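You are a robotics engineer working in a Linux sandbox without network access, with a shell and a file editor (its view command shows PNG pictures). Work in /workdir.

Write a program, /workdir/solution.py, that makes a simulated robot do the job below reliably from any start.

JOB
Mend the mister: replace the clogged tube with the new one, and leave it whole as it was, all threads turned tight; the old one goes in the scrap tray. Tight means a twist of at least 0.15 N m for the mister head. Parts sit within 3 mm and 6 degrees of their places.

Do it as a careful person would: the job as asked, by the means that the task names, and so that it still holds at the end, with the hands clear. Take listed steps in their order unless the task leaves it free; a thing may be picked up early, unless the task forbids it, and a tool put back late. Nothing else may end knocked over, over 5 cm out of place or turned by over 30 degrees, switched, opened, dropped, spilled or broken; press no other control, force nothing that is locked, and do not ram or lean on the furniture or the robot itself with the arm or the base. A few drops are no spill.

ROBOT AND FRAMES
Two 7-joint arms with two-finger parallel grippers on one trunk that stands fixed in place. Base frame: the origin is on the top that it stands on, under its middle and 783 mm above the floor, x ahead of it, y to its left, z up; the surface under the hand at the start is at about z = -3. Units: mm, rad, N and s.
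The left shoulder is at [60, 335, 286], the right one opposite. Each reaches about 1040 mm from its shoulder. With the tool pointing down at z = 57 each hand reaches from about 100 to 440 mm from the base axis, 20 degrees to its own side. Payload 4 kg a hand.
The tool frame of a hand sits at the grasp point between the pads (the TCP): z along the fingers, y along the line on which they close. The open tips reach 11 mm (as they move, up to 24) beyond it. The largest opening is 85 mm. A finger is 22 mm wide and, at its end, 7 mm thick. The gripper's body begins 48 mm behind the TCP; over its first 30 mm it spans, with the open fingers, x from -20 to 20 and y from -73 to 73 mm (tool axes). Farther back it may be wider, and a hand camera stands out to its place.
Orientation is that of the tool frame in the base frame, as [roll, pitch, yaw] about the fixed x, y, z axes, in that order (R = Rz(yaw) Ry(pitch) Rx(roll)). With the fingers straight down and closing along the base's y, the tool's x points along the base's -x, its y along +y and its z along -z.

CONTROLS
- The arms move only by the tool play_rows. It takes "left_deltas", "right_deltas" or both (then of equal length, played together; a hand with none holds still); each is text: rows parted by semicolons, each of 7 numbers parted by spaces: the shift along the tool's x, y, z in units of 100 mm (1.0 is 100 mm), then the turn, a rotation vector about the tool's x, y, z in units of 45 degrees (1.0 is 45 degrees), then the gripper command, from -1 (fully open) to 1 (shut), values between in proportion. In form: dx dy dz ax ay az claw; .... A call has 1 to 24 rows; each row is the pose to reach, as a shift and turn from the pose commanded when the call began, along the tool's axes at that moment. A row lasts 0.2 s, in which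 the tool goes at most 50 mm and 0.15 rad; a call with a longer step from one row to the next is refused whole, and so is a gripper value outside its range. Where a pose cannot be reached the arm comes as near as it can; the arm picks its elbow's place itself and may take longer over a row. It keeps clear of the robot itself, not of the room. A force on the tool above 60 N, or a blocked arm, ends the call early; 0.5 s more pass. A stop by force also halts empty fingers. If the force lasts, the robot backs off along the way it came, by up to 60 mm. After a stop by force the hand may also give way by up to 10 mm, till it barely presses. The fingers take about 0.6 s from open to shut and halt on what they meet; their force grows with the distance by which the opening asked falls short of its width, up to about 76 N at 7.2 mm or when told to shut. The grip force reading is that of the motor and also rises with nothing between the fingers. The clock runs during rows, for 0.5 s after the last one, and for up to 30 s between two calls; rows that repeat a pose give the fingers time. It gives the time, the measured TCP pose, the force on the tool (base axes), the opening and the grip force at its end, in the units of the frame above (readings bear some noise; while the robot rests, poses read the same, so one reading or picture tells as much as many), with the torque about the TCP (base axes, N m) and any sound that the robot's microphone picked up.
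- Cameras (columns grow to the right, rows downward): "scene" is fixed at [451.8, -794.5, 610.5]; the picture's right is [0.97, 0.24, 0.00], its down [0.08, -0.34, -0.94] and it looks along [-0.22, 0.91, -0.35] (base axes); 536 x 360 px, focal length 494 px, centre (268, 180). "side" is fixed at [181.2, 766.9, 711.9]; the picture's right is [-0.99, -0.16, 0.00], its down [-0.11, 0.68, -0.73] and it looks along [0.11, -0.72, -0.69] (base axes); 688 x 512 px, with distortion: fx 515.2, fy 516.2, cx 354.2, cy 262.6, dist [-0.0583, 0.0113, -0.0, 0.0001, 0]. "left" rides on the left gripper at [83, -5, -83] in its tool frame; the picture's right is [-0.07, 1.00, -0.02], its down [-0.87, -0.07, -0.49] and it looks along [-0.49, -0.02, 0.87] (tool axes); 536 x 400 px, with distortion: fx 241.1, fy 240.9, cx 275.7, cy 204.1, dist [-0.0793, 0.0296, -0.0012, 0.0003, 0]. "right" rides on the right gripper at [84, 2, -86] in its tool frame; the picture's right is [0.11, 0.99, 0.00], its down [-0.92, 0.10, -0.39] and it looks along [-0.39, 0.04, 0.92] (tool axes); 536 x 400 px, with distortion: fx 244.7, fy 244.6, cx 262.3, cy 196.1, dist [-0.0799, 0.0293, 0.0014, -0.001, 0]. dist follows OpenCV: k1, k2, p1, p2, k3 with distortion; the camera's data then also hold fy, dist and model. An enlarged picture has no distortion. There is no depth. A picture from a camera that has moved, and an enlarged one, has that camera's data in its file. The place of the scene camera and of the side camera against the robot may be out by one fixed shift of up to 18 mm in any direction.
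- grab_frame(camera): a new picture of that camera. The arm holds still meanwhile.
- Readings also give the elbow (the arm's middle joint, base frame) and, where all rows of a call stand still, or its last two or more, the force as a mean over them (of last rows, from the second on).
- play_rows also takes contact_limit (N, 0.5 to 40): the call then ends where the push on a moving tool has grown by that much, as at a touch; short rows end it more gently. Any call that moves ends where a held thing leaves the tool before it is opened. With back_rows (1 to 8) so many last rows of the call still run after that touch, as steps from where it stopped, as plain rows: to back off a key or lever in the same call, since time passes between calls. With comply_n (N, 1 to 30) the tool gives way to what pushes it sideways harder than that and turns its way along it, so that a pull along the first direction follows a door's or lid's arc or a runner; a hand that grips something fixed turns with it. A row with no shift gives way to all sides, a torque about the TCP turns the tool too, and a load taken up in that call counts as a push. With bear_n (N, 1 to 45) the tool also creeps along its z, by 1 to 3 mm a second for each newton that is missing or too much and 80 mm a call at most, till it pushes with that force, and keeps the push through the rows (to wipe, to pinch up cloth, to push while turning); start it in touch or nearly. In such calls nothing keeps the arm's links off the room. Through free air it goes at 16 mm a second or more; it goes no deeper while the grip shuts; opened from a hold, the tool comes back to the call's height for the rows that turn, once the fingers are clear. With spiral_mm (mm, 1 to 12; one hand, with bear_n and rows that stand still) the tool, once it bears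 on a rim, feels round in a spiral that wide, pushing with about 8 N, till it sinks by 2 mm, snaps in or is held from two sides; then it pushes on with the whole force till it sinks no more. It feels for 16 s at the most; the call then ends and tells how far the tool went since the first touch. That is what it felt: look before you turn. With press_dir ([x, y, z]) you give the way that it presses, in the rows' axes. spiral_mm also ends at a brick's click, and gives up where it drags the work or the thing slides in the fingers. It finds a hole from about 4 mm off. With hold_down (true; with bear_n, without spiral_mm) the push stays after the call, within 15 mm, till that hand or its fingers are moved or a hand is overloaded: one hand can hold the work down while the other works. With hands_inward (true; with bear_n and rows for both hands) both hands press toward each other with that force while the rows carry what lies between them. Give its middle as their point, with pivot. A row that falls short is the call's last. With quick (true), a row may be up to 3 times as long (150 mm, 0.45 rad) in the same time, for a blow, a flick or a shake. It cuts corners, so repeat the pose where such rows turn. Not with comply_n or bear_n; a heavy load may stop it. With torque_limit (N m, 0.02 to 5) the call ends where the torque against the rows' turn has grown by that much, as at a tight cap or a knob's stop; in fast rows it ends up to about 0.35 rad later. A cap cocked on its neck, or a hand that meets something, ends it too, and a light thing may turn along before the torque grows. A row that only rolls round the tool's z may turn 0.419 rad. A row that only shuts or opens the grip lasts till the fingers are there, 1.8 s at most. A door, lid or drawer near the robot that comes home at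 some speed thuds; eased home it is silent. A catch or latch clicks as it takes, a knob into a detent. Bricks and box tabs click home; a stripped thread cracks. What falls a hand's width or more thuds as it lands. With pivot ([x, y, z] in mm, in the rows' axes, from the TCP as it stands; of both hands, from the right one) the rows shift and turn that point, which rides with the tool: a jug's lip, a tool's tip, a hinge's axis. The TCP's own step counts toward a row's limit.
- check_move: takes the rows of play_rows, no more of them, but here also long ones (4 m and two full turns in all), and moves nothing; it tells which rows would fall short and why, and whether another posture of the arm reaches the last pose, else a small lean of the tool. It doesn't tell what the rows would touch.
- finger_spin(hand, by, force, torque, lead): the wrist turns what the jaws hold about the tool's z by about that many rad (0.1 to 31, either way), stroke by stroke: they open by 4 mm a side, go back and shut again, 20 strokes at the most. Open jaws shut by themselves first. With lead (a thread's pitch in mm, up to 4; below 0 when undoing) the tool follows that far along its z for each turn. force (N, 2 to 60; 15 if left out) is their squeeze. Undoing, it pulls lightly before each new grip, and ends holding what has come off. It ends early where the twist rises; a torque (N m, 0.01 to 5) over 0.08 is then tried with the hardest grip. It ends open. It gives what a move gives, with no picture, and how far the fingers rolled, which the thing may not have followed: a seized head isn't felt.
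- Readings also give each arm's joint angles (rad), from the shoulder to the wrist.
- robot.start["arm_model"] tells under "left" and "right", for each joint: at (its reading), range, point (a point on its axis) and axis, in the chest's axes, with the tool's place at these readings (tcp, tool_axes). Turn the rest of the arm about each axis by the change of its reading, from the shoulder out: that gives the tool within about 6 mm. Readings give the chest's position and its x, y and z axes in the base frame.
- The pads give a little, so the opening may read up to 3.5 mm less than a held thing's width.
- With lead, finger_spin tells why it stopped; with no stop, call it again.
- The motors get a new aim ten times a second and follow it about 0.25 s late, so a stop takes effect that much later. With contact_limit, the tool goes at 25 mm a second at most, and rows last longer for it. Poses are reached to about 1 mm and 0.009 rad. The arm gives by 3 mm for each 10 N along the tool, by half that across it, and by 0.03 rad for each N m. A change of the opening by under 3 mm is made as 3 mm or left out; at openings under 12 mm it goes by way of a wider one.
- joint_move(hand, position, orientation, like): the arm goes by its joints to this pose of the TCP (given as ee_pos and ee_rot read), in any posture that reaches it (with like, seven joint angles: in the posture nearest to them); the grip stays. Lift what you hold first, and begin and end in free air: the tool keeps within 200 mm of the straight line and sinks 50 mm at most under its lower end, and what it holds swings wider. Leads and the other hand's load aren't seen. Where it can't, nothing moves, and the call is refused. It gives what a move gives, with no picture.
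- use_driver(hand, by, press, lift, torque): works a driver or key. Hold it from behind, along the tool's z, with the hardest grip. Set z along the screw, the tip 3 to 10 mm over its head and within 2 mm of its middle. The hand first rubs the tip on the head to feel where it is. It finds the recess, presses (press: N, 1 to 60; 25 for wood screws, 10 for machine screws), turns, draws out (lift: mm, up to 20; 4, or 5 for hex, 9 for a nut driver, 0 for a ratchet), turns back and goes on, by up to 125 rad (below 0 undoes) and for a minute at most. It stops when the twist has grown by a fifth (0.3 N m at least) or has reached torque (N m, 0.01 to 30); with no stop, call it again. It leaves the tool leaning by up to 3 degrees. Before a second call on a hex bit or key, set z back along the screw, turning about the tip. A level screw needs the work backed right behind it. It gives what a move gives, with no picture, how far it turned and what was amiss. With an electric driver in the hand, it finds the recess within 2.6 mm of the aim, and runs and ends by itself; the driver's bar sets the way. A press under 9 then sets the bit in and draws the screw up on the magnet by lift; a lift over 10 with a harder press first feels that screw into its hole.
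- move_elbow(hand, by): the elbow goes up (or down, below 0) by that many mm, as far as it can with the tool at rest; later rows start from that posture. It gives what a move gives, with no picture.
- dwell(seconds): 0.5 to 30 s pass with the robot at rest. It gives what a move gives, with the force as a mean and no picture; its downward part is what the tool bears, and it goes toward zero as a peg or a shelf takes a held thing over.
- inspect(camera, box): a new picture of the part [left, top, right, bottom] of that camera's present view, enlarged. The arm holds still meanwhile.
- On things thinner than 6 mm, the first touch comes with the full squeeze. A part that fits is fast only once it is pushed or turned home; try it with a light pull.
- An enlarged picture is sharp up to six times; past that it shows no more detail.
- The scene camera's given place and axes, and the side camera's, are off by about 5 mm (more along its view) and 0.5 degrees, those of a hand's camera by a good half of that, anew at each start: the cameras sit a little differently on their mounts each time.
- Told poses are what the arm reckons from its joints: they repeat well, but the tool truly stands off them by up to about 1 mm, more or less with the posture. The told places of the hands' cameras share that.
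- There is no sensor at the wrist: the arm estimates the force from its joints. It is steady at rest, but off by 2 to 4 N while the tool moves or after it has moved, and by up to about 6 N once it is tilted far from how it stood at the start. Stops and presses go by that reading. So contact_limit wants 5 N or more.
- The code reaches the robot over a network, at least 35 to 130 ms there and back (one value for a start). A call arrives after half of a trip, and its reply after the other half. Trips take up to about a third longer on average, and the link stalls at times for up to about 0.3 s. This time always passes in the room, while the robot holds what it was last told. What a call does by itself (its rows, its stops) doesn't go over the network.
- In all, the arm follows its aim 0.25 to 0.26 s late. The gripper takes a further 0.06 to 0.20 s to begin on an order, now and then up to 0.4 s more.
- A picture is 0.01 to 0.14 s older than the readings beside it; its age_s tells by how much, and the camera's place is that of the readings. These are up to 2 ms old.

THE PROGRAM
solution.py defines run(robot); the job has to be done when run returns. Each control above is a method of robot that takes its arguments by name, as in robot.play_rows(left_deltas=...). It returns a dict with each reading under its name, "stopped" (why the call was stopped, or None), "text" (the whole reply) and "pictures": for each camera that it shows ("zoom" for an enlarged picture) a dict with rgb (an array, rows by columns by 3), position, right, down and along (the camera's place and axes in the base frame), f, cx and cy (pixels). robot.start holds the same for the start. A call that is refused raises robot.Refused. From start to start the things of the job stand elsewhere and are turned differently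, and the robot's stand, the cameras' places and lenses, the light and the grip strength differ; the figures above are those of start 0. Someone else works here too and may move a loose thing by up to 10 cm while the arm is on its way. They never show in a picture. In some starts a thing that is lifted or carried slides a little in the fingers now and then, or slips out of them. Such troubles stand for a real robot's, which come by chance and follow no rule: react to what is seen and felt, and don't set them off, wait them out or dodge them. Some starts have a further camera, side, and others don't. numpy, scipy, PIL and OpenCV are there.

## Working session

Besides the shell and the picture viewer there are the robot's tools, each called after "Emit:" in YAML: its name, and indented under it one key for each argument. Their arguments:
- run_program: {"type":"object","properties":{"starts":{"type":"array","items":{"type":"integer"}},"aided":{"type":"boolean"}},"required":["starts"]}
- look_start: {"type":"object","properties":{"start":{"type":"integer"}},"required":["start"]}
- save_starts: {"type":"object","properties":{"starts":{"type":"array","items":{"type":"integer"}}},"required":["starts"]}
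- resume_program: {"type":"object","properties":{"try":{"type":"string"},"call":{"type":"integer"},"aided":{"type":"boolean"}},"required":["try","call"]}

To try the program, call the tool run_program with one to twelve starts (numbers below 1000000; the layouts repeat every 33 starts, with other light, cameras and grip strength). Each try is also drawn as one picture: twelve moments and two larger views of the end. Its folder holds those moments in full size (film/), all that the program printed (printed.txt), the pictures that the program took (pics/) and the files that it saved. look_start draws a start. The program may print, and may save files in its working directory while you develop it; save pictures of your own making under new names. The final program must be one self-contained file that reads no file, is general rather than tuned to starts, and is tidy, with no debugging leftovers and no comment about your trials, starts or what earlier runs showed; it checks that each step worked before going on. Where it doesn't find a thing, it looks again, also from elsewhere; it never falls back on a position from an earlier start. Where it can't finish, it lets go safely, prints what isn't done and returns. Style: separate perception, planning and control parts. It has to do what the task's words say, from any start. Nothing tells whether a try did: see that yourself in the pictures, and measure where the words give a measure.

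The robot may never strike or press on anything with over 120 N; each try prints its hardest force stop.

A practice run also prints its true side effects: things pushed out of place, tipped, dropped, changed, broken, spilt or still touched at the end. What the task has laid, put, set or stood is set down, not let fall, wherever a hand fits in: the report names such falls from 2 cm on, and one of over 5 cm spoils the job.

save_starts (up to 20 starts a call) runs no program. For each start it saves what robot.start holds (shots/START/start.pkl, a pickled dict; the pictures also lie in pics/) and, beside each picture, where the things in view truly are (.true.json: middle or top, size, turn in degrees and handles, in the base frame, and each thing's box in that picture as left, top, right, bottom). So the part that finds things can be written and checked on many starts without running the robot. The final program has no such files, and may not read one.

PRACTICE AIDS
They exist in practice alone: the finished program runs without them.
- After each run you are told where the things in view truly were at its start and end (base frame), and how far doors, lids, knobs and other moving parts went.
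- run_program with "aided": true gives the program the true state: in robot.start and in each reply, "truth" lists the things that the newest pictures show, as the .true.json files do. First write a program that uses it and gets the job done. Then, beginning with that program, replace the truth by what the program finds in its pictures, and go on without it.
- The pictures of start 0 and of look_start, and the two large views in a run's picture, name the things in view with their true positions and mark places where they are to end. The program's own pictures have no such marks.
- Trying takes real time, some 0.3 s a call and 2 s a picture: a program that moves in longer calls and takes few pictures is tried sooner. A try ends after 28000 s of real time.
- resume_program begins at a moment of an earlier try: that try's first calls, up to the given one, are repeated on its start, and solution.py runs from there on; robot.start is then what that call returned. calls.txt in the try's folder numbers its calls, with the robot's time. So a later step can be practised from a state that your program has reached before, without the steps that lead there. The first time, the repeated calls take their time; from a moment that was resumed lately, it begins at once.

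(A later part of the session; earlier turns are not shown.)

```bash
cd /workdir && cat src/3_planning.py
```

```text
# ================================================================== planning

LOW_CLUTTER, TALL_CLUTTER, UNSEEN_HEIGHT = 30.0, 100.0, 205.0
WANTED_GAP, TRAVEL_GAP = 25.0, 15.0
HOVER, LAY_OPENING = 65.0, 24.0
ROW_JOINT_STEP = 0.18  # a joint keeps up with this much in a row; beyond it the elbow swings out instead
LOOKOUT = np.array([290.0, 260.0, 0.0])


class Arm:
    """The kinematics of one arm.  All methods work on stacks of postures."""

    def __init__(self, start, side):
        model = start["arm_model"][side]
        chest = frame(start["chest position"], *np.array(start["chest axes"])[1:])
        self.zero = np.array(model["at"])
        self.low, self.high = np.array(model["range"]).T
        self.points = place(chest, np.array(model["point"]))
        self.axes = unit(np.array(model["axis"]) @ chest[:3, :3].T)
        tool_turn = Rotation.from_matrix(np.array(model["tool_axes"]).T).as_rotvec()
        self.tool = chest @ pose(model["tcp"], tool_turn)
        self.skews = [np.cross(np.eye(3), axis) for axis in self.axes]
        self.shoulder = self.points[1]
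        self.column = np.array([(*self.points[0, :2], z, 52) for z in range(15, 230, 30)] + [(*self.shoulder, 72)])

    def forward(self, q):
        """The tool poses, and a point on each joint's axis, and the axes."""
        moved = np.tile(np.eye(4), (len(q), 1, 1))
        points, axes = [], []
        for angle, point, axis, skew in zip((q - self.zero).T[..., None, None], self.points, self.axes, self.skews):
            points.append(moved[:, :3, :3] @ point + moved[:, :3, 3])
            axes.append(moved[:, :3, :3] @ axis)
            moved[:, :3, :3] = moved[:, :3, :3] @ (np.eye(3) + np.sin(angle) * skew + (1 - np.cos(angle)) * (skew @ skew))
            moved[:, :3, 3] = points[-1] - moved[:, :3, :3] @ point
        return moved @ self.tool, np.stack(points, 1), np.stack(axes, 1)

    def solve(self, goals, q, steps, free=np.ones(7)):
        """Least-motion steps toward the goals; gives the postures and which of them got there."""
        for _ in range(steps):
            tools, points, axes = self.forward(q)
            turns = Rotation.from_matrix(goals[:, :3, :3] @ tools[:, :3, :3].transpose(0, 2, 1)).as_rotvec()
            error = np.hstack([(goals[:, :3, 3] - tools[:, :3, 3]) / 300, turns])
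            rates = np.concatenate([np.cross(axes, tools[:, None, :3, 3] - points) / 300, axes], 2) * free[:, None]
            step = (rates @ np.linalg.solve(rates.transpose(0, 2, 1) @ rates + 1e-3 * np.eye(6), error[..., None]))[..., 0]
            q = q + step / np.maximum(1, np.abs(step).max(1, keepdims=True) / 0.6)
        return q, np.linalg.norm(error, axis=1) < 4e-3

    def margin(self, q):
        """How far each joint is from the nearer end of its range."""
        return np.minimum(q - self.low, self.high - q)

    def postures(self, goals):
        """Elbow-up postures that reach the goals, and the index of the goal that each one reaches."""
        wrists = goals[:, :3, 3] - goals[:, :3, 2] * np.linalg.norm(self.tool[:3, 3] - self.points[5])
        heading = azimuth_of((wrists - self.shoulder).T) * self.axes[0, 2]
        q = np.tile([0, 0.6, 0, 1.8, 0, 0.8, 0], (len(goals), 1))
        q[:, 0] = heading
        held_swing = np.array([1, 1, 0, 1, 1, 1, 1.0])
        turned = self.forward(q)[0]
        turned[:, :3, :3] = goals[:, :3, :3]
        turned[:, :3, 3] = self.forward(q)[1][:, 5] + goals[:, :3, 3] - wrists
        q = self.solve(turned, q, 10, np.array([0, 0, 0, 0, 1, 1, 1.0]))[0]
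        q = self.solve(goals, q, 8, held_swing)[0]
        flipped = q * [1, 1, 1, 1, 1, -1, 1] + [0, 0, 0, 0, np.pi, 0, np.pi]
        q = np.vstack([wrist + swing * np.eye(7)[2] for wrist in (q, flipped) for swing in (0, -0.6, 0.6)])
        index = np.arange(len(q)) % len(goals)
        q, reached = self.solve(goals[index], q, 8, held_swing)
        q = (q + np.pi) % TURN - np.pi
        reached &= self.margin(q).min(1) > 0.01
        return q[reached], index[reached]

    def follow(self, q, routes):
        """The postures that rows take from q along the routes, and which routes can be followed."""
        trail, possible = [], np.ones(len(q), bool)
        for goals in routes.transpose(1, 0, 2, 3):
            q, reached = self.solve(goals, q, 4)
            possible &= reached & (self.margin(q).min(1) > 0.01)
            trail.append(q)
        return np.stack(trail, 1), possible

    def links(self, points):
        """Ball centres along the upper arm and the forearm."""
        upper = np.linspace(points[:, 1], points[:, 3], 9, axis=1)[:, 1:]
        return upper, np.linspace(points[:, 3], points[:, 5], 8, axis=1)[:, 1:]


class Room:
    """The space that the arms may use: over the table, around the things of the job."""

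    MAST = np.array([(0, 0, 30, 55), (0, 0, 85, 55), (55, 0, 110, 38), (-60, 0, 110, 40)]
                    + [(30 - 0.24 * z, 0, z, 30) for z in range(150, 800, 50)], float)

    def __init__(self, scene, left_start):
        self.scene, self.unseen, self.far = scene, UNSEEN_HEIGHT, np.inf
        self.left_corner = np.array([170, max(left_start[1, 3], LOOKOUT[1]) + 130])
        self.right_corner = np.array([0.0, 0.0])

    def enclose(self):
        """Bound the space by the things: a wall, furniture at the left or piles at the right may stand just beyond."""
        scene, self.unseen = self.scene, -np.inf
        bottle, tray = scene.bottle.position, scene.tray.balls(scene.tray.pose)
        self.far = max(thing.position[0] for thing in scene.known()) + 270
        self.left_corner = np.array([min(170, tray[:, 0].mean()), max(tray[:, 1].max() + 35, scene.holder.position[1] + 75)])
        self.right_corner = np.array([max(360, bottle[0] + 55), bottle[1] - 175])

    def admit(self, thing):
        """Widen the space to a thing that now stands near or beyond its bounds."""
        if (thing.position[:2] > self.left_corner - (0, 60)).all():
            self.left_corner[1] = thing.position[1] + 60

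    def gaps(self, centres, radii, floor):
        """The least gaps of stacks of balls to the table and to the three bounds."""
        x, y, z = np.moveaxis(centres, -1, 0)
        height = z - self.scene.table
        below = height - np.maximum(floor, self.unseen)
        left = box_distance([self.left_corner[0] - x, self.left_corner[1] - y])
        right = box_distance([self.right_corner[0] - x, y - self.right_corner[1], height - TALL_CLUTTER])
        return [(gap - radii).min(1) for gap in (below, right, left, self.far - x)]


def box_distance(outside):
    """The signed distance from a box, given how far a point lies outside each of its faces."""
    return np.linalg.norm(np.maximum(outside, 0), axis=0) + np.minimum(np.max(outside, axis=0), 0)


class Planner:
    """Chooses poses and ways for one hand, with its load, while all else stands still."""

    def __init__(self, room, hand, other, opening=None, ignore=(), load=None):
        self.room, self.arm, self.q = room, hand.arm, hand.q
        opening = hand.width if opening is None else opening
        thing, grasp = load or (hand.held, hand.grasp)
        low = [finger_balls(opening)] + ([thing.balls(grasp)] if thing else [])
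        self.balls = np.vstack([gripper_balls(opening)] + low)
        self.floor = np.where(np.arange(len(self.balls)) < len(gripper_balls(opening)), LOW_CLUTTER, -8.0)
        links = np.hstack(other.arm.links(other.arm.forward(other.q[None])[1]))[0]
        other_hand = np.vstack([gripper_balls(other.width), finger_balls(other.width)[::3]])
        other_hand[:, :3] = place(other.pose, other_hand[:, :3])
        groups = [np.vstack([other_hand, np.column_stack([links, np.full(len(links), 50)])]),
                  np.vstack([Room.MAST, hand.arm.column, other.arm.column])]
        groups += [t.balls(t.pose) for t in room.scene.known() if t is not thing and t not in ignore]
        self.groups = groups

    def ball_gaps(self, centres, radii, floor, groups):
        gaps = self.room.gaps(centres, radii, floor)
        for group in groups:
            nearest = [(cdist(part, group[:, :3]) - group[:, 3]).min(1)
                       for part in np.array_split(centres.reshape(-1, 3), 1 + centres.size // 12000)]
            gaps.append((np.concatenate(nearest).reshape(len(centres), -1) - radii).min(1))
        return np.stack(gaps, 1)

    def hand_gaps(self, tools):
        """For each tool pose, the hand's gap to each kind of obstacle."""
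        return self.ball_gaps(place(tools, self.balls[:, :3]), self.balls[:, 3], self.floor, self.groups)

    def link_gaps(self, q):
        """For each posture, the gaps of the arm's links to the obstacles and to its own hand."""
        tools, points, _ = self.arm.forward(q)
        upper, fore = self.arm.links(points)
        balls = self.balls[self.balls[:, 3] > 4]
        own = np.linalg.norm(place(tools, balls[:, :3])[:, None] - upper[:, :5, None], axis=-1) - balls[:, 3] - 50
        return np.hstack([self.ball_gaps(fore, 48, LOW_CLUTTER, self.groups),
                          self.ball_gaps(upper, 50, TALL_CLUTTER, self.groups[:1]), own.min((1, 2))[:, None]])

    def gaps(self, q):
        return np.hstack([self.hand_gaps(self.arm.forward(q)[0]), self.link_gaps(q)])

    @staticmethod
    def crowding(gaps, count):
        """The cost of the narrowest gaps along each of so many routes; infinite for a collision."""
        gaps = gaps.reshape(count, -1, gaps.shape[1]).min(1)
        cost = 6 * (np.maximum(0, 1 - gaps / WANTED_GAP) ** 3).sum(1)
        return np.where(gaps.min(1) > 0, cost, np.inf)

    def rate(self, choices, wrist=None, most=120):
        """The whole cost of each (route of tool poses, cost) choice, and the best posture in which to begin it.

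        `wrist` is a wish for the angle of the last joint.
        """
        routes = np.array([with_stages(route) for route, _ in choices])
        base = [cost for _, cost in choices] + self.crowding(self.hand_gaps(routes.reshape(-1, 4, 4)), len(routes))
        costs, postures = np.full(len(routes), np.inf), np.zeros((len(routes), 7))
        order = np.argsort(base)[:np.isfinite(base).sum()]
        for first in range(0, len(order), most):
            batch = order[first:first + most]
            if base[batch[0]] > costs.min():
                break
            q, index = self.arm.postures(routes[batch, 0])
            near, reached = self.arm.solve(routes[batch, 0], np.tile(self.q, (len(batch), 1)), 4)
            q, index = np.vstack([q, near[reached]]), np.concatenate([batch[index], batch[reached]])
            if not len(q):
                continue
            trail, possible = self.arm.follow(q, routes[index])
            cost = base[index] + self.crowding(self.link_gaps(trail.reshape(-1, 7)), len(q))
            cost += 3 * (np.maximum(0, 1 - self.arm.margin(trail).min(1) / 0.3) ** 2).sum(1)
            cost += 0.5 * q[:, 2] ** 2 + np.abs(q - self.q) @ [0.3, 0.3, 0.3, 0.3, 0.3, 0.3, 0.1]
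            if wrist is not None:
                cost += 0.8 * np.abs(q[:, 6] - wrist)
            for k in np.flatnonzero(possible):
                if cost[k] < costs[index[k]]:
                    costs[index[k]], postures[index[k]] = cost[k], q[k]
        return costs, postures

    def best(self, choices, wrist=None):
        """The few best routes that differ in posture, each with the posture in which to begin it."""
        choices = list(choices)
        if choices:
            costs, postures = self.rate(choices, wrist)
            for _ in range(3):
                k = costs.argmin()
                if np.isfinite(costs[k]):
                    yield np.array(choices[k][0]), postures[k]
                costs[np.abs(postures - postures[k]).max(1) < 0.5] = np.inf

    def gaps_to_keep(self, goal):
        """The gaps to keep on a way to the goal: the travel gap, or less where its ends have less."""
        return np.minimum(TRAVEL_GAP, self.gaps(np.array([self.q, goal])).min(0) - 2)

    def detours(self, goal, count, spread):
        """Random postures between the present one and the goal, with the tool raised and drawn to the middle."""
        random = np.random.default_rng(count + int(np.abs(self.q).sum() * 1e3))
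        share = np.clip(random.uniform(-0.2, 1.2, (count, 1)), 0, 1)
        q = self.q + (goal - self.q) * share + random.normal(0, spread, (count, 7)) * random.uniform(0, 1, (count, 1))
        tools = self.arm.forward(q)[0]
        middle = LOOKOUT + Z * (self.room.scene.table + 370) + random.normal(0, 70, (count, 3))
        return self.arm.solve(shifted(tools, (middle - tools[:, :3, 3]) * random.uniform(0, 1, (count, 3))), q, 5)[0]

    def way(self, goal):
        """Postures from the present one to the goal, with a clear joint move between each two, or None."""
        keep = self.gaps_to_keep(goal)
        for count, spread in ((0, 0), (80, 0.3), (160, 0.7), (240, 1.2)):
            nodes = np.array([self.q, goal])
            if count:
                extra = self.detours(goal, count, spread)
                nodes = np.vstack([nodes, extra[(self.arm.margin(extra).min(1) > 0.08) & (self.gaps(extra) > keep + 3).all(1)]])
            lengths = cdist(nodes, nodes, w=[1, 2, 1, 1.5, 0.7, 0.7, 0.15]) ** (1 + spread) + 0.3
            checked = set()
            for _ in range(250):
                distance, previous = dijkstra(lengths, indices=1, return_predecessors=True)
                if np.isinf(distance[0]):
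                    break
                chain = [0]
                while chain[-1] != 1:
                    chain.append(previous[chain[-1]])
                for a, b in zip(chain, chain[1:]):
                    if (a, b) not in checked and not (self.gaps(joint_line(nodes[a], nodes[b], 0.06)) > keep).all():
                        lengths[a, b] = lengths[b, a] = 0
                        break
                    checked.add((a, b))
                else:
                    return nodes[chain]
        return None

    def as_rows(self, way, route):
        """The way as tool poses for rows, or None where rows would leave the arm worse placed for the route."""
        dense = np.vstack([joint_line(a, b, 0.01) for a, b in zip(way, way[1:])])
        tools = self.arm.forward(dense)[0]
        rows = [tools[0]]
        for tool, following in zip(tools[1:], tools[2:]):
            distance, angle = apart(rows[-1], following)
            if distance > 32 or angle > 0.12:
                rows.append(tool)
        rows = np.array(rows[1:] + [tools[-1]])
        (trail,), (possible,) = self.arm.follow(self.q[None], rows[None])
        ends = np.array([way[-1], trail[-1]])
        (meant, onward), _ = self.arm.follow(ends, np.array([with_stages(route)] * 2))
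        margin = np.minimum(0.2, self.arm.margin(np.vstack([way, meant])).min(0) - 0.02)
        roomy = (self.arm.margin(np.vstack([trail, onward])) > margin).all()
        alike = np.linalg.norm(np.diff(self.arm.forward(ends)[1][:, 3], axis=0)) < 30
        smooth = np.abs(np.diff(np.vstack([self.q, trail]), axis=0)).max() < ROW_JOINT_STEP
        clear = (self.gaps(trail) > self.gaps_to_keep(way[-1]) - 2).all()
        return rows if possible and roomy and alike and smooth and clear else None


def joint_line(start, end, step):
    return np.linspace(start, end, 2 + int(np.abs(end - start).max() / step))


def with_stages(route):
    """A route with two more poses between each two of its own."""
    legs = [(start, *offset(start, end)) for start, end in zip(route, route[1:])]
    return [route[0]] + [start @ pose(shift * k / 3, turn * k / 3) for start, shift, turn in legs for k in (1, 2, 3)]


def stroke(start, sense):
    """The further poses of half a turn about a pose's own z; none where the sense is 0."""
    return [start @ pose(turn=Z * sense * angle) for angle in (np.pi / 2, np.pi) if sense]


def for_tool(choices, grasp):
    """The choices that a function gives for a thing held in this grasp, as routes of the tool."""
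    return [(np.array(route) @ np.linalg.inv(grasp), cost) for route, cost in choices(grasp)]


def backed(tool, distance):
    return tool @ pose(-Z * distance)


def spins(where, count):
    """A pose turned about its own z in so many even steps."""
    return [where @ pose(turn=Z * TURN * k / count) for k in range(count)]


def right_lookout(table):
    """Choices for the right hand to look along the table, ready to go for the bottle."""
    return [([pointing((300, y, table + 305), np.radians(100), np.radians(25))], -y / 100) for y in (-40, -90, -140)]


def lookouts(thing, table, load):
    """Sets of choices for the left hand to look down on where a thing was, and on the table around."""
    centre = LOOKOUT if thing.pose is None else thing.position * (1, 1, 0)
    sets = []
    for shift, height in (((0, 0), 335), ((0, 110), 335), ((-70, 0), 290), ((0, -130), 335), ((90, 0), 290)):
        spot = centre + (*shift, table + height + (60 if load else 0))
        sets.append([([pointing(spot + near * unit(LOOKOUT - centre), azimuth, np.pi / 2)], 4 * abs(azimuth) + near / 20)
                     for azimuth in np.radians(np.arange(-90, 91, 30)) for near in (0, 50, 100)])
    return sets


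def bottle_grips(bottle):
    """Side grips on the bottle, so nearly level that the nozzle can swing past the hand's camera."""
    height = min(74, BOTTLE_WALL_TOP * bottle.scale - 3)
    for azimuth, dip in product(np.radians(np.arange(55, 141, 5)), np.radians([12, 14, 16])):
        if 6 + 80 * np.cos(dip) - 100 * np.sin(dip) > min(NOZZLE_REACH * bottle.scale + 7, 63):
            grip = pointing(bottle.position + Z * height - 6 * level(azimuth), azimuth, dip)
            yield [shifted(grip, 8 * Z - HOVER * level(azimuth)), grip], abs(backed(grip, 300)[0, 3] - 240) / 100 + 10 * dip


def shroud_grips(head, sense):
    """The two grips from above on the head's flat sides, over its axis, and the stroke that is to follow."""
    for side in (-1, 1):
        grip = head.pose @ frame(Z * ((HEAD_HEIGHT - 21) * head.scale + finger_reach(HEAD_WIDTH)), side * Y, -Z)
        yield [backed(grip, HOVER), grip, *stroke(grip, sense)], 0.0


def parking_places(scene):
    """Routes for the head down onto bare table, away from where the hand has still to work."""
    others = np.vstack([thing.balls(thing.pose)[:, :2] for thing in (scene.holder, scene.tray)])
    spots = scene.bare_spots
    room = cdist(spots[:, :2], others).min(1)
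    from_bottle = np.linalg.norm(spots - scene.bottle.position, axis=1)
    costs = (np.maximum(0, 170 - room) / 45) ** 2 + (np.maximum(0, 110 - from_bottle) / 25) ** 2 + from_bottle / 150
    costs += np.maximum(0, scene.bottle.position[1] - spots[:, 1]) / 40
    for k in np.argsort(costs)[:120]:
        for stand in spins(pose(spots[k]), 8):
            yield [shifted(stand, 45 * Z), stand], costs[k]


def stub_grip(tube, lean):
    """A grip on a tube's stub, as a tool pose in its frame; a positive lean turns the camera toward its tip."""
    along = -Z * np.cos(lean) - X * np.sin(lean)
    tips = Z * (FLANGE_TOP * tube.scale + 3.0 + 11 * abs(np.sin(lean))) - X * 5 * np.sin(lean)
    return frame(tips - along * finger_reach(2 * STUB_RADIUS), -Y, along)


def tube_picks(tube, leans):
    """Routes that take a standing or lying tube by its stub and lift it clear."""
    standing = tilt_of(tube.pose) < 0.5
    lift = tube.pose[:3, 2] * (NECK_TOP - TUBE_SEAT + 18) * tube.scale if standing else Z * HOVER
    for spin, (lean, cost) in product(spins(tube.pose, 24), leans.items()):
        grip = spin @ stub_grip(tube, lean)
        if np.isfinite(cost) and grip[2, 2] < -0.35:
            yield [backed(grip, HOVER), grip, shifted(grip, lift)], cost


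def tray_lays(tray, tube, grasp):
    """Routes for a tube down into the tray, tip first and nearly level, with the hand above it."""
    room, length = tray.shape.size[0] - 2 * TRAY_WALL, TUBE_LENGTH * tube.scale
    hand_up = pose(turn=-Z * azimuth_of(-grasp[2, :3]))
    for end, slope, roll in product((0, np.pi), np.radians([5, 8, 11, 14, 18]), np.radians([0, -15, 15, -30, 30])):
        heading = level(azimuth_of(tray.pose[:3, 0]) + end)
        tip = tray.position - heading * (room / 2 - min(10, (room - length) / 2))
        tip += Z * (TRAY_FLOOR + FILTER_RADIUS * tube.scale + 2)
        lay = frame(tip, np.cross(heading, Z), heading * np.cos(slope) + Z * np.sin(slope)) @ pose(turn=Z * roll) @ hand_up
        yield [shifted(lay, HOVER * Z), lay], 60 * slope ** 2 + abs(roll)


def insertions(bottle, seat, above, sense=0):
    """Routes down the bottle's axis from one nominal height to another, any way round, and the stroke that follows."""
    for start, end in zip(spins(bottle.at_height(above), 24), spins(bottle.at_height(seat), 24)):
        yield [start, end, *stroke(end, -sense)], 0.0
```

```bash
cd /workdir && cat src/4_control.py src/5_job.py
```

```text
# =================================================================== control

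FULL_OPENING = 85.0


class Link:
    """The robot, with its newest readings."""

    def __init__(self, robot):
        self.robot, self.readings = robot, robot.start

    def call(self, control, **arguments):
        try:
            reply = getattr(self.robot, control)(**arguments)
        except self.robot.Refused as refusal:
            raise Trouble(f"{control} was refused: {refusal}") from refusal
        if "left_ee_pos" in reply:
            self.readings = reply
        return reply


class Hand:
    """Moves one hand and keeps track of what it holds."""

    def __init__(self, link, side):
        self.link, self.side = link, side
        self.arm = Arm(link.robot.start, side)
        self.aim = self.pose
        self.opening = self.width
        self.held = self.grasp = None

    def reading(self, name):
        return np.array(self.link.readings[f"{self.side}_{name}"], float)

    @property
    def pose(self):
        return pose(self.reading("ee_pos"), Rotation.from_euler("xyz", self.reading("ee_rot")).as_rotvec())

    @property
    def height(self):
        return self.reading("ee_pos")[2]

    @property
    def q(self):
        return self.reading("joint angles")

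    @property
    def width(self):
        return float(self.reading("grip_width"))

    @property
    def twist(self):
        """The moment on the tool about the upright: above 0 where it is turning something in from above."""
        return self.reading("moment")[2]

    def take(self, thing):
        """Note that the hand holds the thing, as that stands now."""
        self.held, self.grasp = thing, np.linalg.inv(self.pose) @ thing.pose

    def carry_along(self):
        """Move the held thing's pose along with the hand, or report that it is gone."""
        thing = self.held
        if thing:
            thing.pose = self.pose @ self.grasp
            if self.width < 3:
                self.held = self.grasp = None
                raise Trouble(f"the {thing.name} slipped out of the fingers")

    def follow(self, poses, **limits):
        """Play the poses as rows.  Tells whether one of the limits ended them early."""
        for first in range(0, len(poses), 24):
            part = poses[first:first + 24]
            claw = np.clip(1 - 2 * self.opening / FULL_OPENING, -1, 1)
            rows = [(*shift / 100, *turn / (np.pi / 4), claw) for shift, turn in (offset(self.aim, p) for p in part)]
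            text = "; ".join(" ".join(f"{value:.5f}" for value in row) for row in rows)
            reply = self.link.call("play_rows", **{f"{self.side}_deltas": text}, **limits)
            stopped = reply["stopped"] or ("out of reach" if "out of reach" in reply["text"] else None)
            self.aim = self.pose if stopped else part[-1]
            self.carry_along()
            if stopped and (not limits or "blocked" in stopped):
                raise Trouble(f"the {self.side} arm was stopped ({stopped})")
            if stopped:
                return True
        return False

    def move(self, goal, step=25.0):
        """Go straight to a pose through free air."""
        self.follow(straight(self.aim, goal, step))

    def feel(self, goal, step=5.0, force=8.0):
        """Go straight toward a pose and stop at a touch.  Tells whether it stopped."""
        return self.follow(straight(self.aim, goal, step, 0.04), contact_limit=force)

    def settle(self, goal):
        """Go to a pose in free air, and take out what the measured pose then lacks."""
        self.move(goal)
        distance, angle = apart(self.pose, goal)
        if distance > 0.8 or angle > 0.012:
            self.aim = self.pose
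            self.move(goal)

    def roll(self, angle, step, pitch=0.0, **limits):
        """Roll about the tool's z, advancing like a screw of this pitch."""
        count = int(abs(angle) / step) + 1
        angles = np.linspace(0, angle, count + 1)[1:]
        return self.follow([self.aim @ pose(Z * pitch * a / TURN, Z * a) for a in angles], **limits)

    def feel_round(self, force):
        """Bear down on a rim and feel round in a spiral until the held thing sinks in."""
        self.follow([self.aim] * 3, bear_n=force, spiral_mm=5, press_dir=(-self.aim[2, :3]).tolist())
        self.aim = self.pose

    def set_opening(self, opening):
        if abs(opening - self.opening) > 1:
            self.opening = opening
            self.follow([self.aim] * 3)

    def release(self, opening):
        self.held = self.grasp = None
        self.set_opening(opening)

    def swing(self, goal):
        """Go by the joints to a posture, in stretches that stay near a straight line."""
        line = joint_line(self.q, goal, 0.05)
        tools = self.arm.forward(line)[0]
        track = tools[:, :3, 3]
        bulge = np.linalg.norm(track - np.linspace(track[0], track[-1], len(track)), axis=1).max()
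        if bulge > 120 or track[:, 2].min() < track[[0, -1], 2].min() - 30:
            self.swing(line[len(line) // 2])
            self.swing(goal)
            return
        reply = self.link.call("joint_move", hand=self.side, position=track[-1].tolist(), like=goal.tolist(),
                               orientation=Rotation.from_matrix(tools[-1, :3, :3]).as_euler("xyz").tolist())
        self.aim = self.pose if reply["stopped"] else tools[-1]
        self.carry_along()
        if reply["stopped"]:
            raise Trouble(f"the {self.side} arm was stopped ({reply['stopped']})")

    def travel(self, way, rows):
        """Go along a way of postures: by these rows, or by the joints where there are none."""
        if rows is None:
            for posture in way[1:]:
                self.swing(posture)
        else:
            self.follow(rows)



# =================================================================== the job

ATTEMPTS, MOST_STROKES = 5, 8
FIT_FORCE = 40.0
HEAD_OPENING, STUB_OPENING = 46.0, 32.0
STOP_TWIST, FINAL_TWIST = 0.4, 0.5


class Job:
    """The steps of the repair.  Each begins from what is seen and held, so it can be tried again."""

    def __init__(self, robot):
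        self.link = Link(robot)
        self.left, self.right = Hand(self.link, "left"), Hand(self.link, "right")
        self.scene = Scene()
        self.room = Room(self.scene, self.left.pose)
        self.eyes = Eyes(self.link, self.scene, self.left, self.right)

    # ---- going, looking and gripping

    def plan(self, hand, **options):
        return Planner(self.room, hand, self.right if hand is self.left else self.left, **options)

    def go(self, hand, choices, what, wrist=None, **options):
        """Take the hand to the beginning of the best of these (route, cost) choices, and give that route."""
        planner = self.plan(hand)
        for route, posture in self.plan(hand, **options).best(choices, wrist):
            way = planner.way(posture)
            if way is not None:
                hand.travel(way, planner.as_rows(way, route))
                hand.settle(route[0])
                return route
        raise Trouble(f"there is no room to {what}")

    def seek(self, thing):
        """Find a thing, from where the hands are or else from other places."""
        places = lookouts(thing, self.scene.table, self.left.held)
        while not self.eyes.locate(thing):
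            if not places:
                raise Trouble(f"the {thing.name} is not to be seen")
            try:
                self.go(self.left, places.pop(0), "look")
            except Trouble:
                continue
        self.room.admit(thing)

    def reach(self, hand, thing, choices, what, **options):
        """Go before a thing, following it if it has been moved; gives the route as the thing stands now."""
        for _ in range(ATTEMPTS):
            route, before = self.go(hand, choices(), what, **options), thing.pose
            self.seek(thing)
            route = thing.pose @ np.linalg.inv(before) @ route
            distance, angle = apart(hand.pose, route[0])
            if distance < 12 and angle < 0.2:
                hand.settle(route[0])
                return route
        raise Trouble(f"the {thing.name} does not stay in its place")

    def grip(self, hand, thing, choices, opening, width, closed=0.0, look=True, **options):
        """Close the fingers on a thing of this width; gives the route: hover, grip and what follows."""
        what = f"grip the {thing.name}"
        hand.set_opening(opening)
        route = self.reach(hand, thing, choices, what, **options) if look else self.go(hand, choices(), what, **options)
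        hand.feel(route[1])
        if apart(hand.pose, route[1])[0] < 4:
            hand.set_opening(closed)
            if abs(hand.width - width) < 4.5:
                hand.take(thing)
                return route
            hand.set_opening(opening)
        hand.move(route[0])
        raise Trouble(f"the fingers missed the {thing.name}")

    def bring(self, choices, what, target=None, **options):
        """Carry the held thing to the beginning of the best of these routes of its own; gives the tool's route."""
        left = self.left
        for _ in range(ATTEMPTS):
            grasp = left.grasp
            if target:
                route = self.reach(left, target, partial(for_tool, choices, grasp), what, **options)
            else:
                route = self.go(left, for_tool(choices, grasp), what, **options)
            self.eyes.check_grasp(left)
            route = route @ grasp @ np.linalg.inv(left.grasp)
            if apart(grasp, left.grasp)[1] < 0.15:
                left.settle(route[0])
                return route
        raise Trouble(f"the {left.held.name} does not stay still in the fingers")

    def set_down(self, goal, beyond):
        """Lower the held thing to a tool pose and on until it touches.  Gives how far above the pose that was."""
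        left = self.left
        if not left.feel(shifted(goal, 6 * Z)):
            left.feel(shifted(goal, -beyond * Z), step=1.2, force=6)
        return left.height - goal[2, 3]

    def put_in(self, route, slack, complaint):
        """Lower the held thing into or over the neck, feeling for the way if it stops more than `slack` too high."""
        left = self.left
        if slack < self.set_down(route[1], 4) < 25:
            left.feel_round(10)
        if left.height - route[1][2, 3] > slack:
            left.move(route[0])
            raise Trouble(complaint)

    def let_go(self, opening):
        """Open the left hand and draw it clear."""
        left = self.left
        left.release(opening)
        left.move(shifted(backed(left.aim, 25), (HOVER - 25) * Z))

    # ---- the steps

    def find_things(self):
        scene = self.scene
        self.go(self.right, right_lookout(scene.table), "look at the table", wrist=0.0)
        self.go(self.left, lookouts(scene.bottle, scene.table, None)[0], "look at the table")
        for thing in (scene.bottle, scene.head, scene.holder, scene.new_tube, scene.tray):
            self.seek(thing)
        self.eyes.map_table()
        self.room.enclose()

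    def hold_bottle(self):
        scene, right = self.scene, self.right
        bottle = scene.bottle
        width = 2 * BOTTLE_RADIUS * scene.scale
        self.grip(right, bottle, partial(bottle_grips, bottle), FULL_OPENING, width, width - 6, ignore=[bottle, scene.head])
        self.eyes.measure_bottle(right)

    def grip_head(self, sense, look=True):
        """Grip the head from above, ready for half a turn in this sense (1 tightens, -1 undoes, 0 for none)."""
        left, scene = self.left, self.scene
        if left.held:
            self.let_go(HEAD_OPENING)
        return self.grip(left, scene.head, partial(shroud_grips, scene.head, sense), HEAD_OPENING, HEAD_WIDTH * scene.scale,
                         look=look, ignore=[scene.head, scene.bottle])

    def unscrew_head(self):
        """Undo the head by half turns until a light pull lifts it off."""
        left = self.left
        for count in range(MOST_STROKES):
            self.grip_head(-1, look=count == 0)
            left.roll(-np.pi, ROW_JOINT_STEP, PITCH * self.scene.scale)
            seat = left.aim
            if count and not left.feel(backed(seat, 9), step=1.5, force=6) and not left.feel(backed(seat, 50)):
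                return
            left.move(seat)
        raise Trouble("the mister head does not come off")

    def park_head(self):
        left, scene = self.left, self.scene
        if not left.held:
            self.seek(scene.head)
        if scene.on_axis(scene.head, scene.bottle):
            self.unscrew_head()
        if left.held:
            route = self.bring(lambda grasp: parking_places(scene), "stand the mister head")
            self.set_down(route[1], 8)
            self.let_go(HEAD_OPENING)
        self.seek(scene.old_tube)

    def pick_tube(self, tube, leans, onward, **options):
        """Take a tube by its stub, with the lean (each has a cost) that best suits its onward routes, and lift it."""
        left, scene = self.left, self.scene
        for lean in leans:
            grasp = np.linalg.inv(stub_grip(tube, lean))
            leans[lean] += self.plan(left, load=(tube, grasp), **options).rate(for_tool(onward, grasp))[0].min()
        route = self.grip(left, tube, partial(tube_picks, tube, leans), STUB_OPENING, 2 * STUB_RADIUS * tube.scale,
                          ignore=[tube] + [home for home in (scene.bottle, scene.holder) if scene.on_axis(tube, home)])
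        if left.feel(shifted(route[1], 16 * Z), step=2, force=FIT_FORCE) or left.feel(route[2], force=12):
            left.feel(route[1])
            self.let_go(STUB_OPENING)
            raise Trouble(f"the {tube.name} is caught")

    def scrap_old_tube(self):
        left, scene = self.left, self.scene
        tube, lays = scene.old_tube, partial(tray_lays, scene.tray, scene.old_tube)
        if left.held is not tube:
            self.seek(tube)
            if scene.in_tray(tube):
                return
            self.pick_tube(tube, dict.fromkeys(np.radians([65, 50, 38, -38, -50, -65]), 0.0), lays, opening=LAY_OPENING)
        route = self.bring(lays, "lay the tube in the tray", scene.tray, opening=LAY_OPENING)
        self.set_down(route[1], 1)
        self.let_go(LAY_OPENING)
        self.seek(tube)
        if not scene.in_tray(tube):
            raise Trouble("the clogged tube does not lie in the tray")

    def fit_new_tube(self):
        left, scene = self.left, self.scene
        tube, ways_in = scene.new_tube, lambda grasp: insertions(scene.bottle, TUBE_SEAT, NECK_TOP + 14)
        if left.held is not tube:
            self.seek(tube)
            if scene.seated(tube, TUBE_SEAT):
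                return
            leans = {lean: 3 * abs(lean) for lean in np.radians([0, 20, -20, 40, -40, 65, -65, 90])}
            self.pick_tube(tube, leans, ways_in, ignore=[scene.bottle])
        route = self.bring(ways_in, "put the tube in", scene.bottle, ignore=[scene.bottle])
        self.put_in(route, 9, "the new tube does not go into the bottle")
        left.feel(shifted(left.aim, (route[1][2, 3] - 9 - left.height) * Z), step=1.2, force=FIT_FORCE)
        left.move(shifted(left.aim, (left.height - left.aim[2, 3]) * Z))
        self.let_go(STUB_OPENING)
        self.seek(tube)
        if not scene.seated(tube, TUBE_SEAT):
            raise Trouble("the new tube does not sit in the neck")

    def tighten_by_half_a_turn(self, quick):
        """Turn the held head in.  Tells whether it came tight: then the twist has been built up to its final value."""
        left = self.left
        slack = max(left.twist, 0)
        for angle in [np.pi] if quick else [np.pi / 3] * 3:
            stopped = left.roll(angle, angle / 23, PITCH * self.scene.scale, torque_limit=STOP_TWIST)
            if stopped or left.twist - slack > STOP_TWIST:
                for _ in range(10):
                    if left.twist - slack > FINAL_TWIST:
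                        return True
                    left.roll(0.02, 0.015)
                break
        return False

    def screw_head_on(self):
        left, scene = self.left, self.scene
        head, bottle = scene.head, scene.bottle
        if not left.held:
            self.seek(head)
        fresh = not scene.on_axis(head, bottle)
        if fresh:
            if not left.held:
                left.move(self.grip_head(0)[0])
            route = self.bring(lambda grasp: insertions(bottle, THREAD_START, TUBE_SEAT + TUBE_LENGTH + 10, sense=1),
                               "put the head on", bottle, ignore=[bottle, scene.new_tube])
            self.put_in(route, 3.2, "the mister head does not go onto the neck")
        for count in range(MOST_STROKES):
            if count or not fresh:
                self.grip_head(1, look=count == 0)
            if self.tighten_by_half_a_turn(quick=fresh and count < 3):
                break
        else:
            raise Trouble("the mister head does not come tight")
        self.let_go(HEAD_OPENING)
        self.seek(head)
        if not scene.seated(head, HEAD_SEAT):
            self.unscrew_head()
            raise Trouble("the mister head came tight before it was home")

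    def clear_hands(self):
        right = self.right
        if right.held:
            right.release(FULL_OPENING)
            right.move(shifted(right.aim, 8 * Z - HOVER * level(azimuth_of(right.aim[:3, 2]))), step=12)

    def give_up(self):
        """Put down what the left hand holds, and take both hands clear."""
        left, scene = self.left, self.scene
        try:
            if left.held:
                self.let_go(left.width + 20)
            self.clear_hands()
        except Trouble as trouble:
            print(f"The hands are not clear: {trouble}.")


def run(robot):
    job = Job(robot)
    steps = [("find the things", job.find_things),
             ("hold the bottle", job.hold_bottle),
             ("take the head off", job.park_head),
             ("put the clogged tube in the scrap tray", job.scrap_old_tube),
             ("put the new tube in", job.fit_new_tube),
             ("screw the head on tight", job.screw_head_on),
             ("let go of the bottle", job.clear_hands)]
    for number, (name, step) in enumerate(steps):
        for _ in range(ATTEMPTS):
            try:
                step()
                break
            except Trouble as trouble:
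                print(f"Trying to {name}: {trouble}.")
        else:
            job.give_up()
            print("Not done: " + "; ".join(name for name, _ in steps[number:]) + ".")
            return
    print("Done: the new tube is in, the head is tight and the clogged tube lies in the scrap tray.")
```

```bash
cd /workdir && cat dev/stub.py dev/log.py dev/vis.py dev/base.py lg.sh mont.py; ls runs shots | head -80; ls shots/0 shots/0/pics
```

```text
# ===== truth-fed perception (development)
import pickle, time
class Eyes:
    RECORD = True
    def __init__(self, link, scene, left, right):
        self.link, self.scene, self.left, self.right = link, scene, left, right
        self.count = 0
        self.names = {'mister bottle': scene.bottle, 'mister head': scene.head, 'new tube': scene.new_tube, 'clogged tube': scene.old_tube, 'tube holder': scene.holder, 'scrap tray': scene.tray}
        self.fixed = [c for c in ('scene', 'side') if c in link.robot.start['pictures']]
        self.stamp = None

    def look(self, thing):
        if self.stamp is not self.link.readings:
            self.truth, self.pics = {}, {}
            for cam in ['left', 'right'] + self.fixed:
                r = self.link.call('grab_frame', camera=cam)
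                self.pics[cam] = r['pictures'].get(cam)
                self.truth.update({t['name']: t for t in r['truth']})
            self.stamp = self.link.readings
            if self.RECORD:
                self.count += 1
                pics = {c: dict(p, rgb=cv2.imencode('.png', p['rgb'])[1]) for c, p in self.pics.items()}
                pickle.dump(dict(thing=thing.name, pics=pics, truth=self.truth, readings={k: v for k, v in self.link.readings.items() if k not in ('pictures', 'truth')},
                                 held=self.left.held and self.left.held.name, grasp=self.left.grasp, holding=bool(self.right.held),
                                 belief={t.name: t.pose for t in self.scene.known()}), open('look%03d.pkl' % self.count, 'wb'))
        return next((self.truth[n] for n, t in self.names.items() if t is thing and n in self.truth), None)

    def pose_of(self, thing, t):
        scene = self.scene
        c, yaw, tilt = np.array(t['centre'], float), np.radians(t['yaw']), np.radians(t['tilt'])
        if 'pose' in t:
            return t['pose']
        if thing in (scene.bottle, scene.holder):
            return pose((*c[:2], scene.table))
        if thing is scene.tray:
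            if thing.pose is not None and np.cos(yaw - azimuth_of(thing.pose[:3, 0])) < 0:
                yaw += np.pi
            return pose((*c[:2], scene.table), Z * yaw)
        if thing is scene.head:
            if tilt > 0.1: print('HEAD TILTED', t)
            where = pose(c, Z * (yaw + np.pi)) @ pose(np.array([-14.75, 0, -30]) * thing.scale)
            if np.hypot(*(where[:2, 3] - scene.bottle.position[:2])) < 3:
                where[:2, 3] = scene.bottle.position[:2]
            return where
        if tilt < 0.2:
            return pose(c - Z * TUBE_LENGTH / 2 * thing.scale)
        yaw = azimuth_of(thing.pose[:3, 2])
        axis = level(yaw) * np.cos(0.07) + Z * np.sin(0.07)
        return frame(c - axis * TUBE_LENGTH / 2 * thing.scale - 4 * Z, np.cross(level(yaw), Z), axis)

    def locate(self, thing):
        scene = self.scene
        t = self.look(thing)
        if t is None:
            return False
        if thing is scene.bottle:
            scene.scale, scene.table = t['size'][2] / 128, t['foot_top_z'][0]
        if thing is scene.tray and thing.pose is None:
            thing.shape = tray_shape(*t['size'])
        for n, other in self.names.items():
            if n in self.truth and other is not self.left.held and (other is thing or other.pose is not None):
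                new = self.pose_of(other, self.truth[n])
                if other.pose is not None and apart(other.pose, new)[0] > 22:
                    print('  t', self.link.readings['t'], n, 'moved', np.round(new[:3, 3] - other.position), 'tilt', self.truth[n]['tilt'])
                other.pose = new
                if other is self.right.held: self.right.take(other)
        return True

    def map_table(self):
        b = self.scene.bottle.position
        self.scene.bare_spots = np.array([(x, y, self.scene.table) for x in np.arange(130, 390, 20.) for y in np.arange(b[1] - 30, self.scene.tray.position[1] + 60, 20.)])

    def measure_bottle(self, hand):
        bottle = self.scene.bottle
        t = self.look(bottle)
        bottle.pose = self.pose_of(bottle, t)
        hand.take(bottle)
        self.locate(self.scene.head)

    def check_grasp(self, hand):
        thing = hand.held
        t = self.look(thing)
        if t and self.RECORD:
            c = place(thing.pose, np.array([[14.75, 0, 30] if thing is self.scene.head else [0, 0, TUBE_LENGTH / 2]]) * thing.scale)[0]
            if np.linalg.norm(t['centre'] - c) > 3.5: print('  held', thing.name, 'off', np.round(t['centre'] - c, 1), 'tilt', t['tilt'], round(np.degrees(tilt_of(thing.pose))))

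# ===== call log (development)
_call = Link.call
def _logged(self, control, **arguments):
    f = open('log.txt', 'a')
    self.n = getattr(self, 'n', 0) + 1
    import inspect as _i
    who = [fr.function for fr in _i.stack(0)[1:9] if fr.function not in ('follow', '_logged', 'run', '<module>', '<lambda>', '<listcomp>', '<dictcomp>', 'main')][:4]
    try:
        r = _call(self, control, **arguments)
    except Trouble as e:
        print(self.n, control, who, 'REFUSED', e, file=f); self.n -= 1; raise
    if control not in ('grab_frame', 'inspect'):
        h = arguments.get('hand') or ('left' if 'left_deltas' in arguments else 'right')
        o = 'right' if h == 'left' else 'left'
        extra = {k: (v.count(';') + 1 if isinstance(v, str) else v) for k, v in arguments.items() if k not in ('like', 'position', 'orientation', 'hand')}
        notes = [l for l in r['text'].split('\n') if not l.startswith(('left', 'right', 'chest', 't:'))]
        print(self.n, 't', r['t'], control[:5], '<'.join(who), list(extra.values()), h[0].upper(), r[h + '_ee_pos'], 'F', r[h + '_contact_force'], 'Mz', r[h + '_moment'][2], r[o + '_moment'][2],
              'w', r[h + '_grip_width'], 'q', np.round(r[h + '_joint angles'], 1).tolist(), r['stopped'] or '', notes or '', file=f)
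    else:
        print(self.n, control, arguments, file=open('looks.txt', 'a'))
    return r
Link.call = _logged
import json,sys,numpy as np,cv2
sys.path.insert(0,'/workdir/dev')
from base import *
def load(f):
    p=json.load(open(f.replace('.png','.json'))); p['rgb']=cv2.imread(f)[:,:,::-1].copy()
    for k in('position','right','down','along'): p[k]=np.array(p[k])
    return p
def grid(p,o,a,b,ra,rb,step=20,k=2,gamma=0.6):
    im=cv2.resize(p['rgb'],None,fx=k,fy=k,interpolation=cv2.INTER_CUBIC)
    im=(255*(im/255.)**gamma).astype(np.uint8)
    o=np.array(o,float); ov=im.copy()
    P=lambda x,y:tuple(np.round((project(p,o+x*np.array(a)+y*np.array(b)))*k-0.5).astype(int))
    for x in np.arange(ra[0],ra[1]+.1,step):
        cv2.line(ov,P(x,rb[0]),P(x,rb[1]),(255,255,0) if x else (255,0,0),1,cv2.LINE_AA)
    for y in np.arange(rb[0],rb[1]+.1,step):
        cv2.line(ov,P(ra[0],y),P(ra[1],y),(255,255,0) if y else (255,0,0),1,cv2.LINE_AA)
    im=cv2.addWeighted(im,.65,ov,.35,0)
    for x in np.arange(ra[0],ra[1]+.1,step): cv2.putText(im,'%d'%x,P(x,rb[1]),0,.4,(255,255,0))
    for y in np.arange(rb[0],rb[1]+.1,step): cv2.putText(im,'%d'%y,P(ra[1],y),0,.4,(255,255,0))
    return im
def save(ims,f,cols=2):
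    H=max(i.shape[0] for i in ims);W=max(i.shape[1] for i in ims)
    M=np.zeros((H*((len(ims)+cols-1)//cols),W*cols,3),np.uint8)
    for k,i in enumerate(ims): M[k//cols*H:k//cols*H+i.shape[0],k%cols*W:k%cols*W+i.shape[1]]=i
    cv2.imwrite(f,M[:,:,::-1])
def ortho(p,z,xr=(-100,800),yr=(-500,850),k=0.5):
    xs=np.arange(xr[1],xr[0],-1/k); ys=np.arange(yr[1],yr[0],-1/k)
    Y,X=np.meshgrid(ys,xs); P=np.stack([X,Y,np.full_like(X,z)],-1)
    d=P-p['position']; ok=(d@p['along'])>0.5*np.linalg.norm(d,axis=-1)
    uv=project(p,P)-0.5; uv[~ok]=-100
    im=cv2.remap(p['rgb'],uv[...,0].astype('f4'),uv[...,1].astype('f4'),cv2.INTER_LINEAR)
    im=(255*(im/255.)**.7).astype(np.uint8); ov=im.copy()
    for x in range(xr[0],xr[1],100): cv2.line(ov,(0,int((xr[1]-x)*k)),(9999,int((xr[1]-x)*k)),(255,255,0)); cv2.putText(im,str(x),(0,int((xr[1]-x)*k)),0,.4,(255,0,0))
    for y in range(yr[0],yr[1],100): cv2.line(ov,(int((yr[1]-y)*k),0),(int((yr[1]-y)*k),9999),(255,255,0)); cv2.putText(im,str(y),(int((yr[1]-y)*k),12),0,.4,(255,0,0))
    return cv2.addWeighted(im,.8,ov,.2,0)
def truth(s):
    import glob
    th={}
    for f in glob.glob(f'/workdir/shots/{s}/pics/*.true.json'):
        for t in json.load(open(f))['things']: th[t['name']]=t
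    return th
import numpy as np, cv2
from scipy.spatial.transform import Rotation as Rot

def rotv(v): return Rot.from_rotvec(v).as_matrix()
def logr(R): return Rot.from_matrix(R).as_rotvec()
def unit(v): v=np.asarray(v,float); return v/np.linalg.norm(v)
def Rz(a): return rotv([0,0,a])
DOWN=np.array([[-1.,0,0],[0,1,0],[0,0,-1]])
def aim(az,dip):
    """tool pointing to azimuth az, dip below level; camera (tool x) up"""
    z=np.array([np.cos(az)*np.cos(dip),np.sin(az)*np.cos(dip),-np.sin(dip)])
    y=np.array([np.sin(az),-np.cos(az),0.])
    return np.column_stack([np.cross(y,z),y,z])
class Bot:
    def __init__(s,robot):
        s.r=robot; s.last=robot.start; s.truth={}
        s.claw={h:(-1. if robot.start[h+'_grip_width']>83 else 1.) for h in('left','right')} if 'left_grip_width' in robot.start else {}
        s.note(robot.start)
    def note(s,r):
        if 'left_ee_pos' in r: s.last=r
        for t in r.get('truth',[]) or []: s.truth[t['name']]=t
        return r
    def pose(s,h): return np.array(s.last[h+'_ee_pos']),Rot.from_euler('xyz',s.last[h+'_ee_rot']).as_matrix()
    def show(s,h,tag=''):
        r=s.last
        print(tag,h,'t',r['t'],r[h+'_ee_pos'],r[h+'_ee_rot'],'F',r[h+'_contact_force'],'M',r[h+'_moment'],'w',r[h+'_grip_width'],'g',r[h+'_gripper_force'],'q',r[h+'_joint angles'],'stop',r['stopped'], [l for l in r['text'].split('\n') if not l.startswith(('left_','right_','chest','t:'))])
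    def rows(s,h,rows,**k):
        txt='; '.join(' '.join('%.5f'%x for x in list(np.array(r[:3])/100)+list(np.array(r[3:6])/(np.pi/4))+[r[6]]) for r in rows)
        return s.note(s.r.play_rows(**{h+'_deltas':txt},**k))
    def move(s,h,p=None,R=None,step=35,astep=0.13,**k):
        while True:
            p0,R0=s.pose(h)
            if p is None: p=p0
            if R is None: R=R0
            d=R0.T@(np.array(p)-p0); a=logr(R0.T@R)
            n=max(1,int(np.ceil(max(np.linalg.norm(d)/step,np.linalg.norm(a)/astep))))
            m=min(n,24)
            r=s.rows(h,[[*(d*i/n),*(a*i/n),s.claw[h]] for i in range(1,m+1)],**k)
            if m==n or r['stopped']: return r
    def grip(s,h,w):
        s.claw[h]=float(np.clip(1-2*w/85,-1,1))
        return s.rows(h,[[0,0,0,0,0,0,s.claw[h]]]*3)
    def jmove(s,h,p,R,like=None):
        k={} if like is None else {'like':[float(x) for x in like]}
        return s.note(s.r.joint_move(hand=h,position=[float(x) for x in p],orientation=[float(x) for x in Rot.from_matrix(R).as_euler('xyz')],**k))
    def zoom(s,cam,P,size):
        pic=s.note(s.r.grab_frame(camera=cam))['pictures'][cam] if cam in('left','right') or cam not in getattr(s,'fixed',{}) else s.fixed[cam]
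        if cam in('scene','side'):
            s.fixed=getattr(s,'fixed',{}); s.fixed[cam]=pic
        u,v=project(pic,P); d=np.dot(np.array(P)-pic['position'],pic['along']); h=size/2*pic['f']/d
        H,W=pic['rgb'].shape[:2]
        box=[int(max(0,u-h)),int(max(0,v-h)),int(min(W,u+h)),int(min(H,v+h))]
        try: return s.note(s.r.inspect(camera=cam,box=box))['pictures']['zoom']
        except Exception as e: print('zoom fail',cam,box,e)
def project(pic,P):
    d=np.asarray(P,float)-np.asarray(pic['position'])
    z=d@np.asarray(pic['along']); x=d@np.asarray(pic['right'])/z; y=d@np.asarray(pic['down'])/z
    if pic.get('dist') is not None:
        k1,k2,p1,p2,k3=pic['dist']; r2=x*x+y*y; g=1+r2*(k1+r2*(k2+r2*k3))
        x,y=x*g+2*p1*x*y+p2*(r2+2*x*x),y*g+p1*(r2+2*y*y)+2*p2*x*y
    return np.stack([pic['cx']+pic['f']*x,pic['cy']+pic.get('fy',pic['f'])*y],-1)
def tr(b,*names):
    for n in names:
        t=b.truth.get(n)
        if t: print('    ',n,t['centre'],t['size'],t['yaw'],t['tilt'],t['foot_top_z'])
def brief(s,h,tag=''):
    r=s.last
    print(tag,h[0],r[h+'_ee_pos'],'yaw %.2f'%r[h+'_ee_rot'][2],'F',r[h+'_contact_force'],'M',r[h+'_moment'],'w',r[h+'_grip_width'],'g',r[h+'_gripper_force'],'q7',r[h+'_joint angles'][6],[l for l in r['text'].split('\n') if not l.startswith(('left_','right_','chest','t:','left joints','right joints'))])
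Bot.brief=brief
#!/bin/bash
# lg.sh RUN FROM TO : compact log
awk -v a=$2 -v b=$3 '$1>=a && $1<=b' /workdir/runs/$1/log.txt | sed -e 's/play_ //; s/stopped in row \([0-9]*\) (\w* hand): the \(\w*\)[^[]*/STOP\1 \2 /; s/\[.hardest.*//; s/, / /g; s/<[a-z_]* \[/ [/' | { if [ -z "$Q" ]; then sed -e 's/ q \[[^]]* \([-0-9.]*\)\]/ q7 \1/'; else cat; fi; } | cut -c1-${W:-230}
import sys
from PIL import Image, ImageDraw
def mont(files,out,cols=3,w=None):
    ims=[Image.open(f).convert('RGB') for f in files]
    if w: ims=[i.resize((w,int(i.height*w/i.width)),Image.LANCZOS) for i in ims]
    W=max(i.width for i in ims);H=max(i.height for i in ims)
    rows=(len(ims)+cols-1)//cols
    M=Image.new('RGB',(W*cols,H*rows))
    for k,i in enumerate(ims):
        d=ImageDraw.Draw(i); d.text((2,2),'/'.join(files[k].split('/')[-3:]),fill=(255,255,0))
        M.paste(i,((k%cols)*W,(k//cols)*H))
    M.save(out)
if __name__=='__main__':
    a=sys.argv[1:]
    mont(a[3:],a[0],int(a[1]),int(a[2]) or None)
runs:
003_start0
004_start0
005_start0
006_start0
007_start0
008_start0
009_start0
010_start0
011_start0
012_start0
012_start2
012_start3
013_start1
013_start10
013_start11
013_start3
013_start4
013_start7
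013_start8
013_start9
014_start12
014_start14
014_start16
014_start22
014_start3
014_start5

shots:
0
1
10
11
12
13
14
15
16
17
18
19
2
20
21
22
23
24
25
26
27
28
29
3
30
31
32
33
34
35
36
37
38
39
4
5
6
7
8
9
shots/0:
pics
start.pkl

shots/0/pics:
000_left.json
000_left.png
000_left.true.json
000_right.json
000_right.png
000_right.true.json
000_scene.json
000_scene.png
000_scene.true.json
000_side.json
000_side.png
000_side.true.json
```

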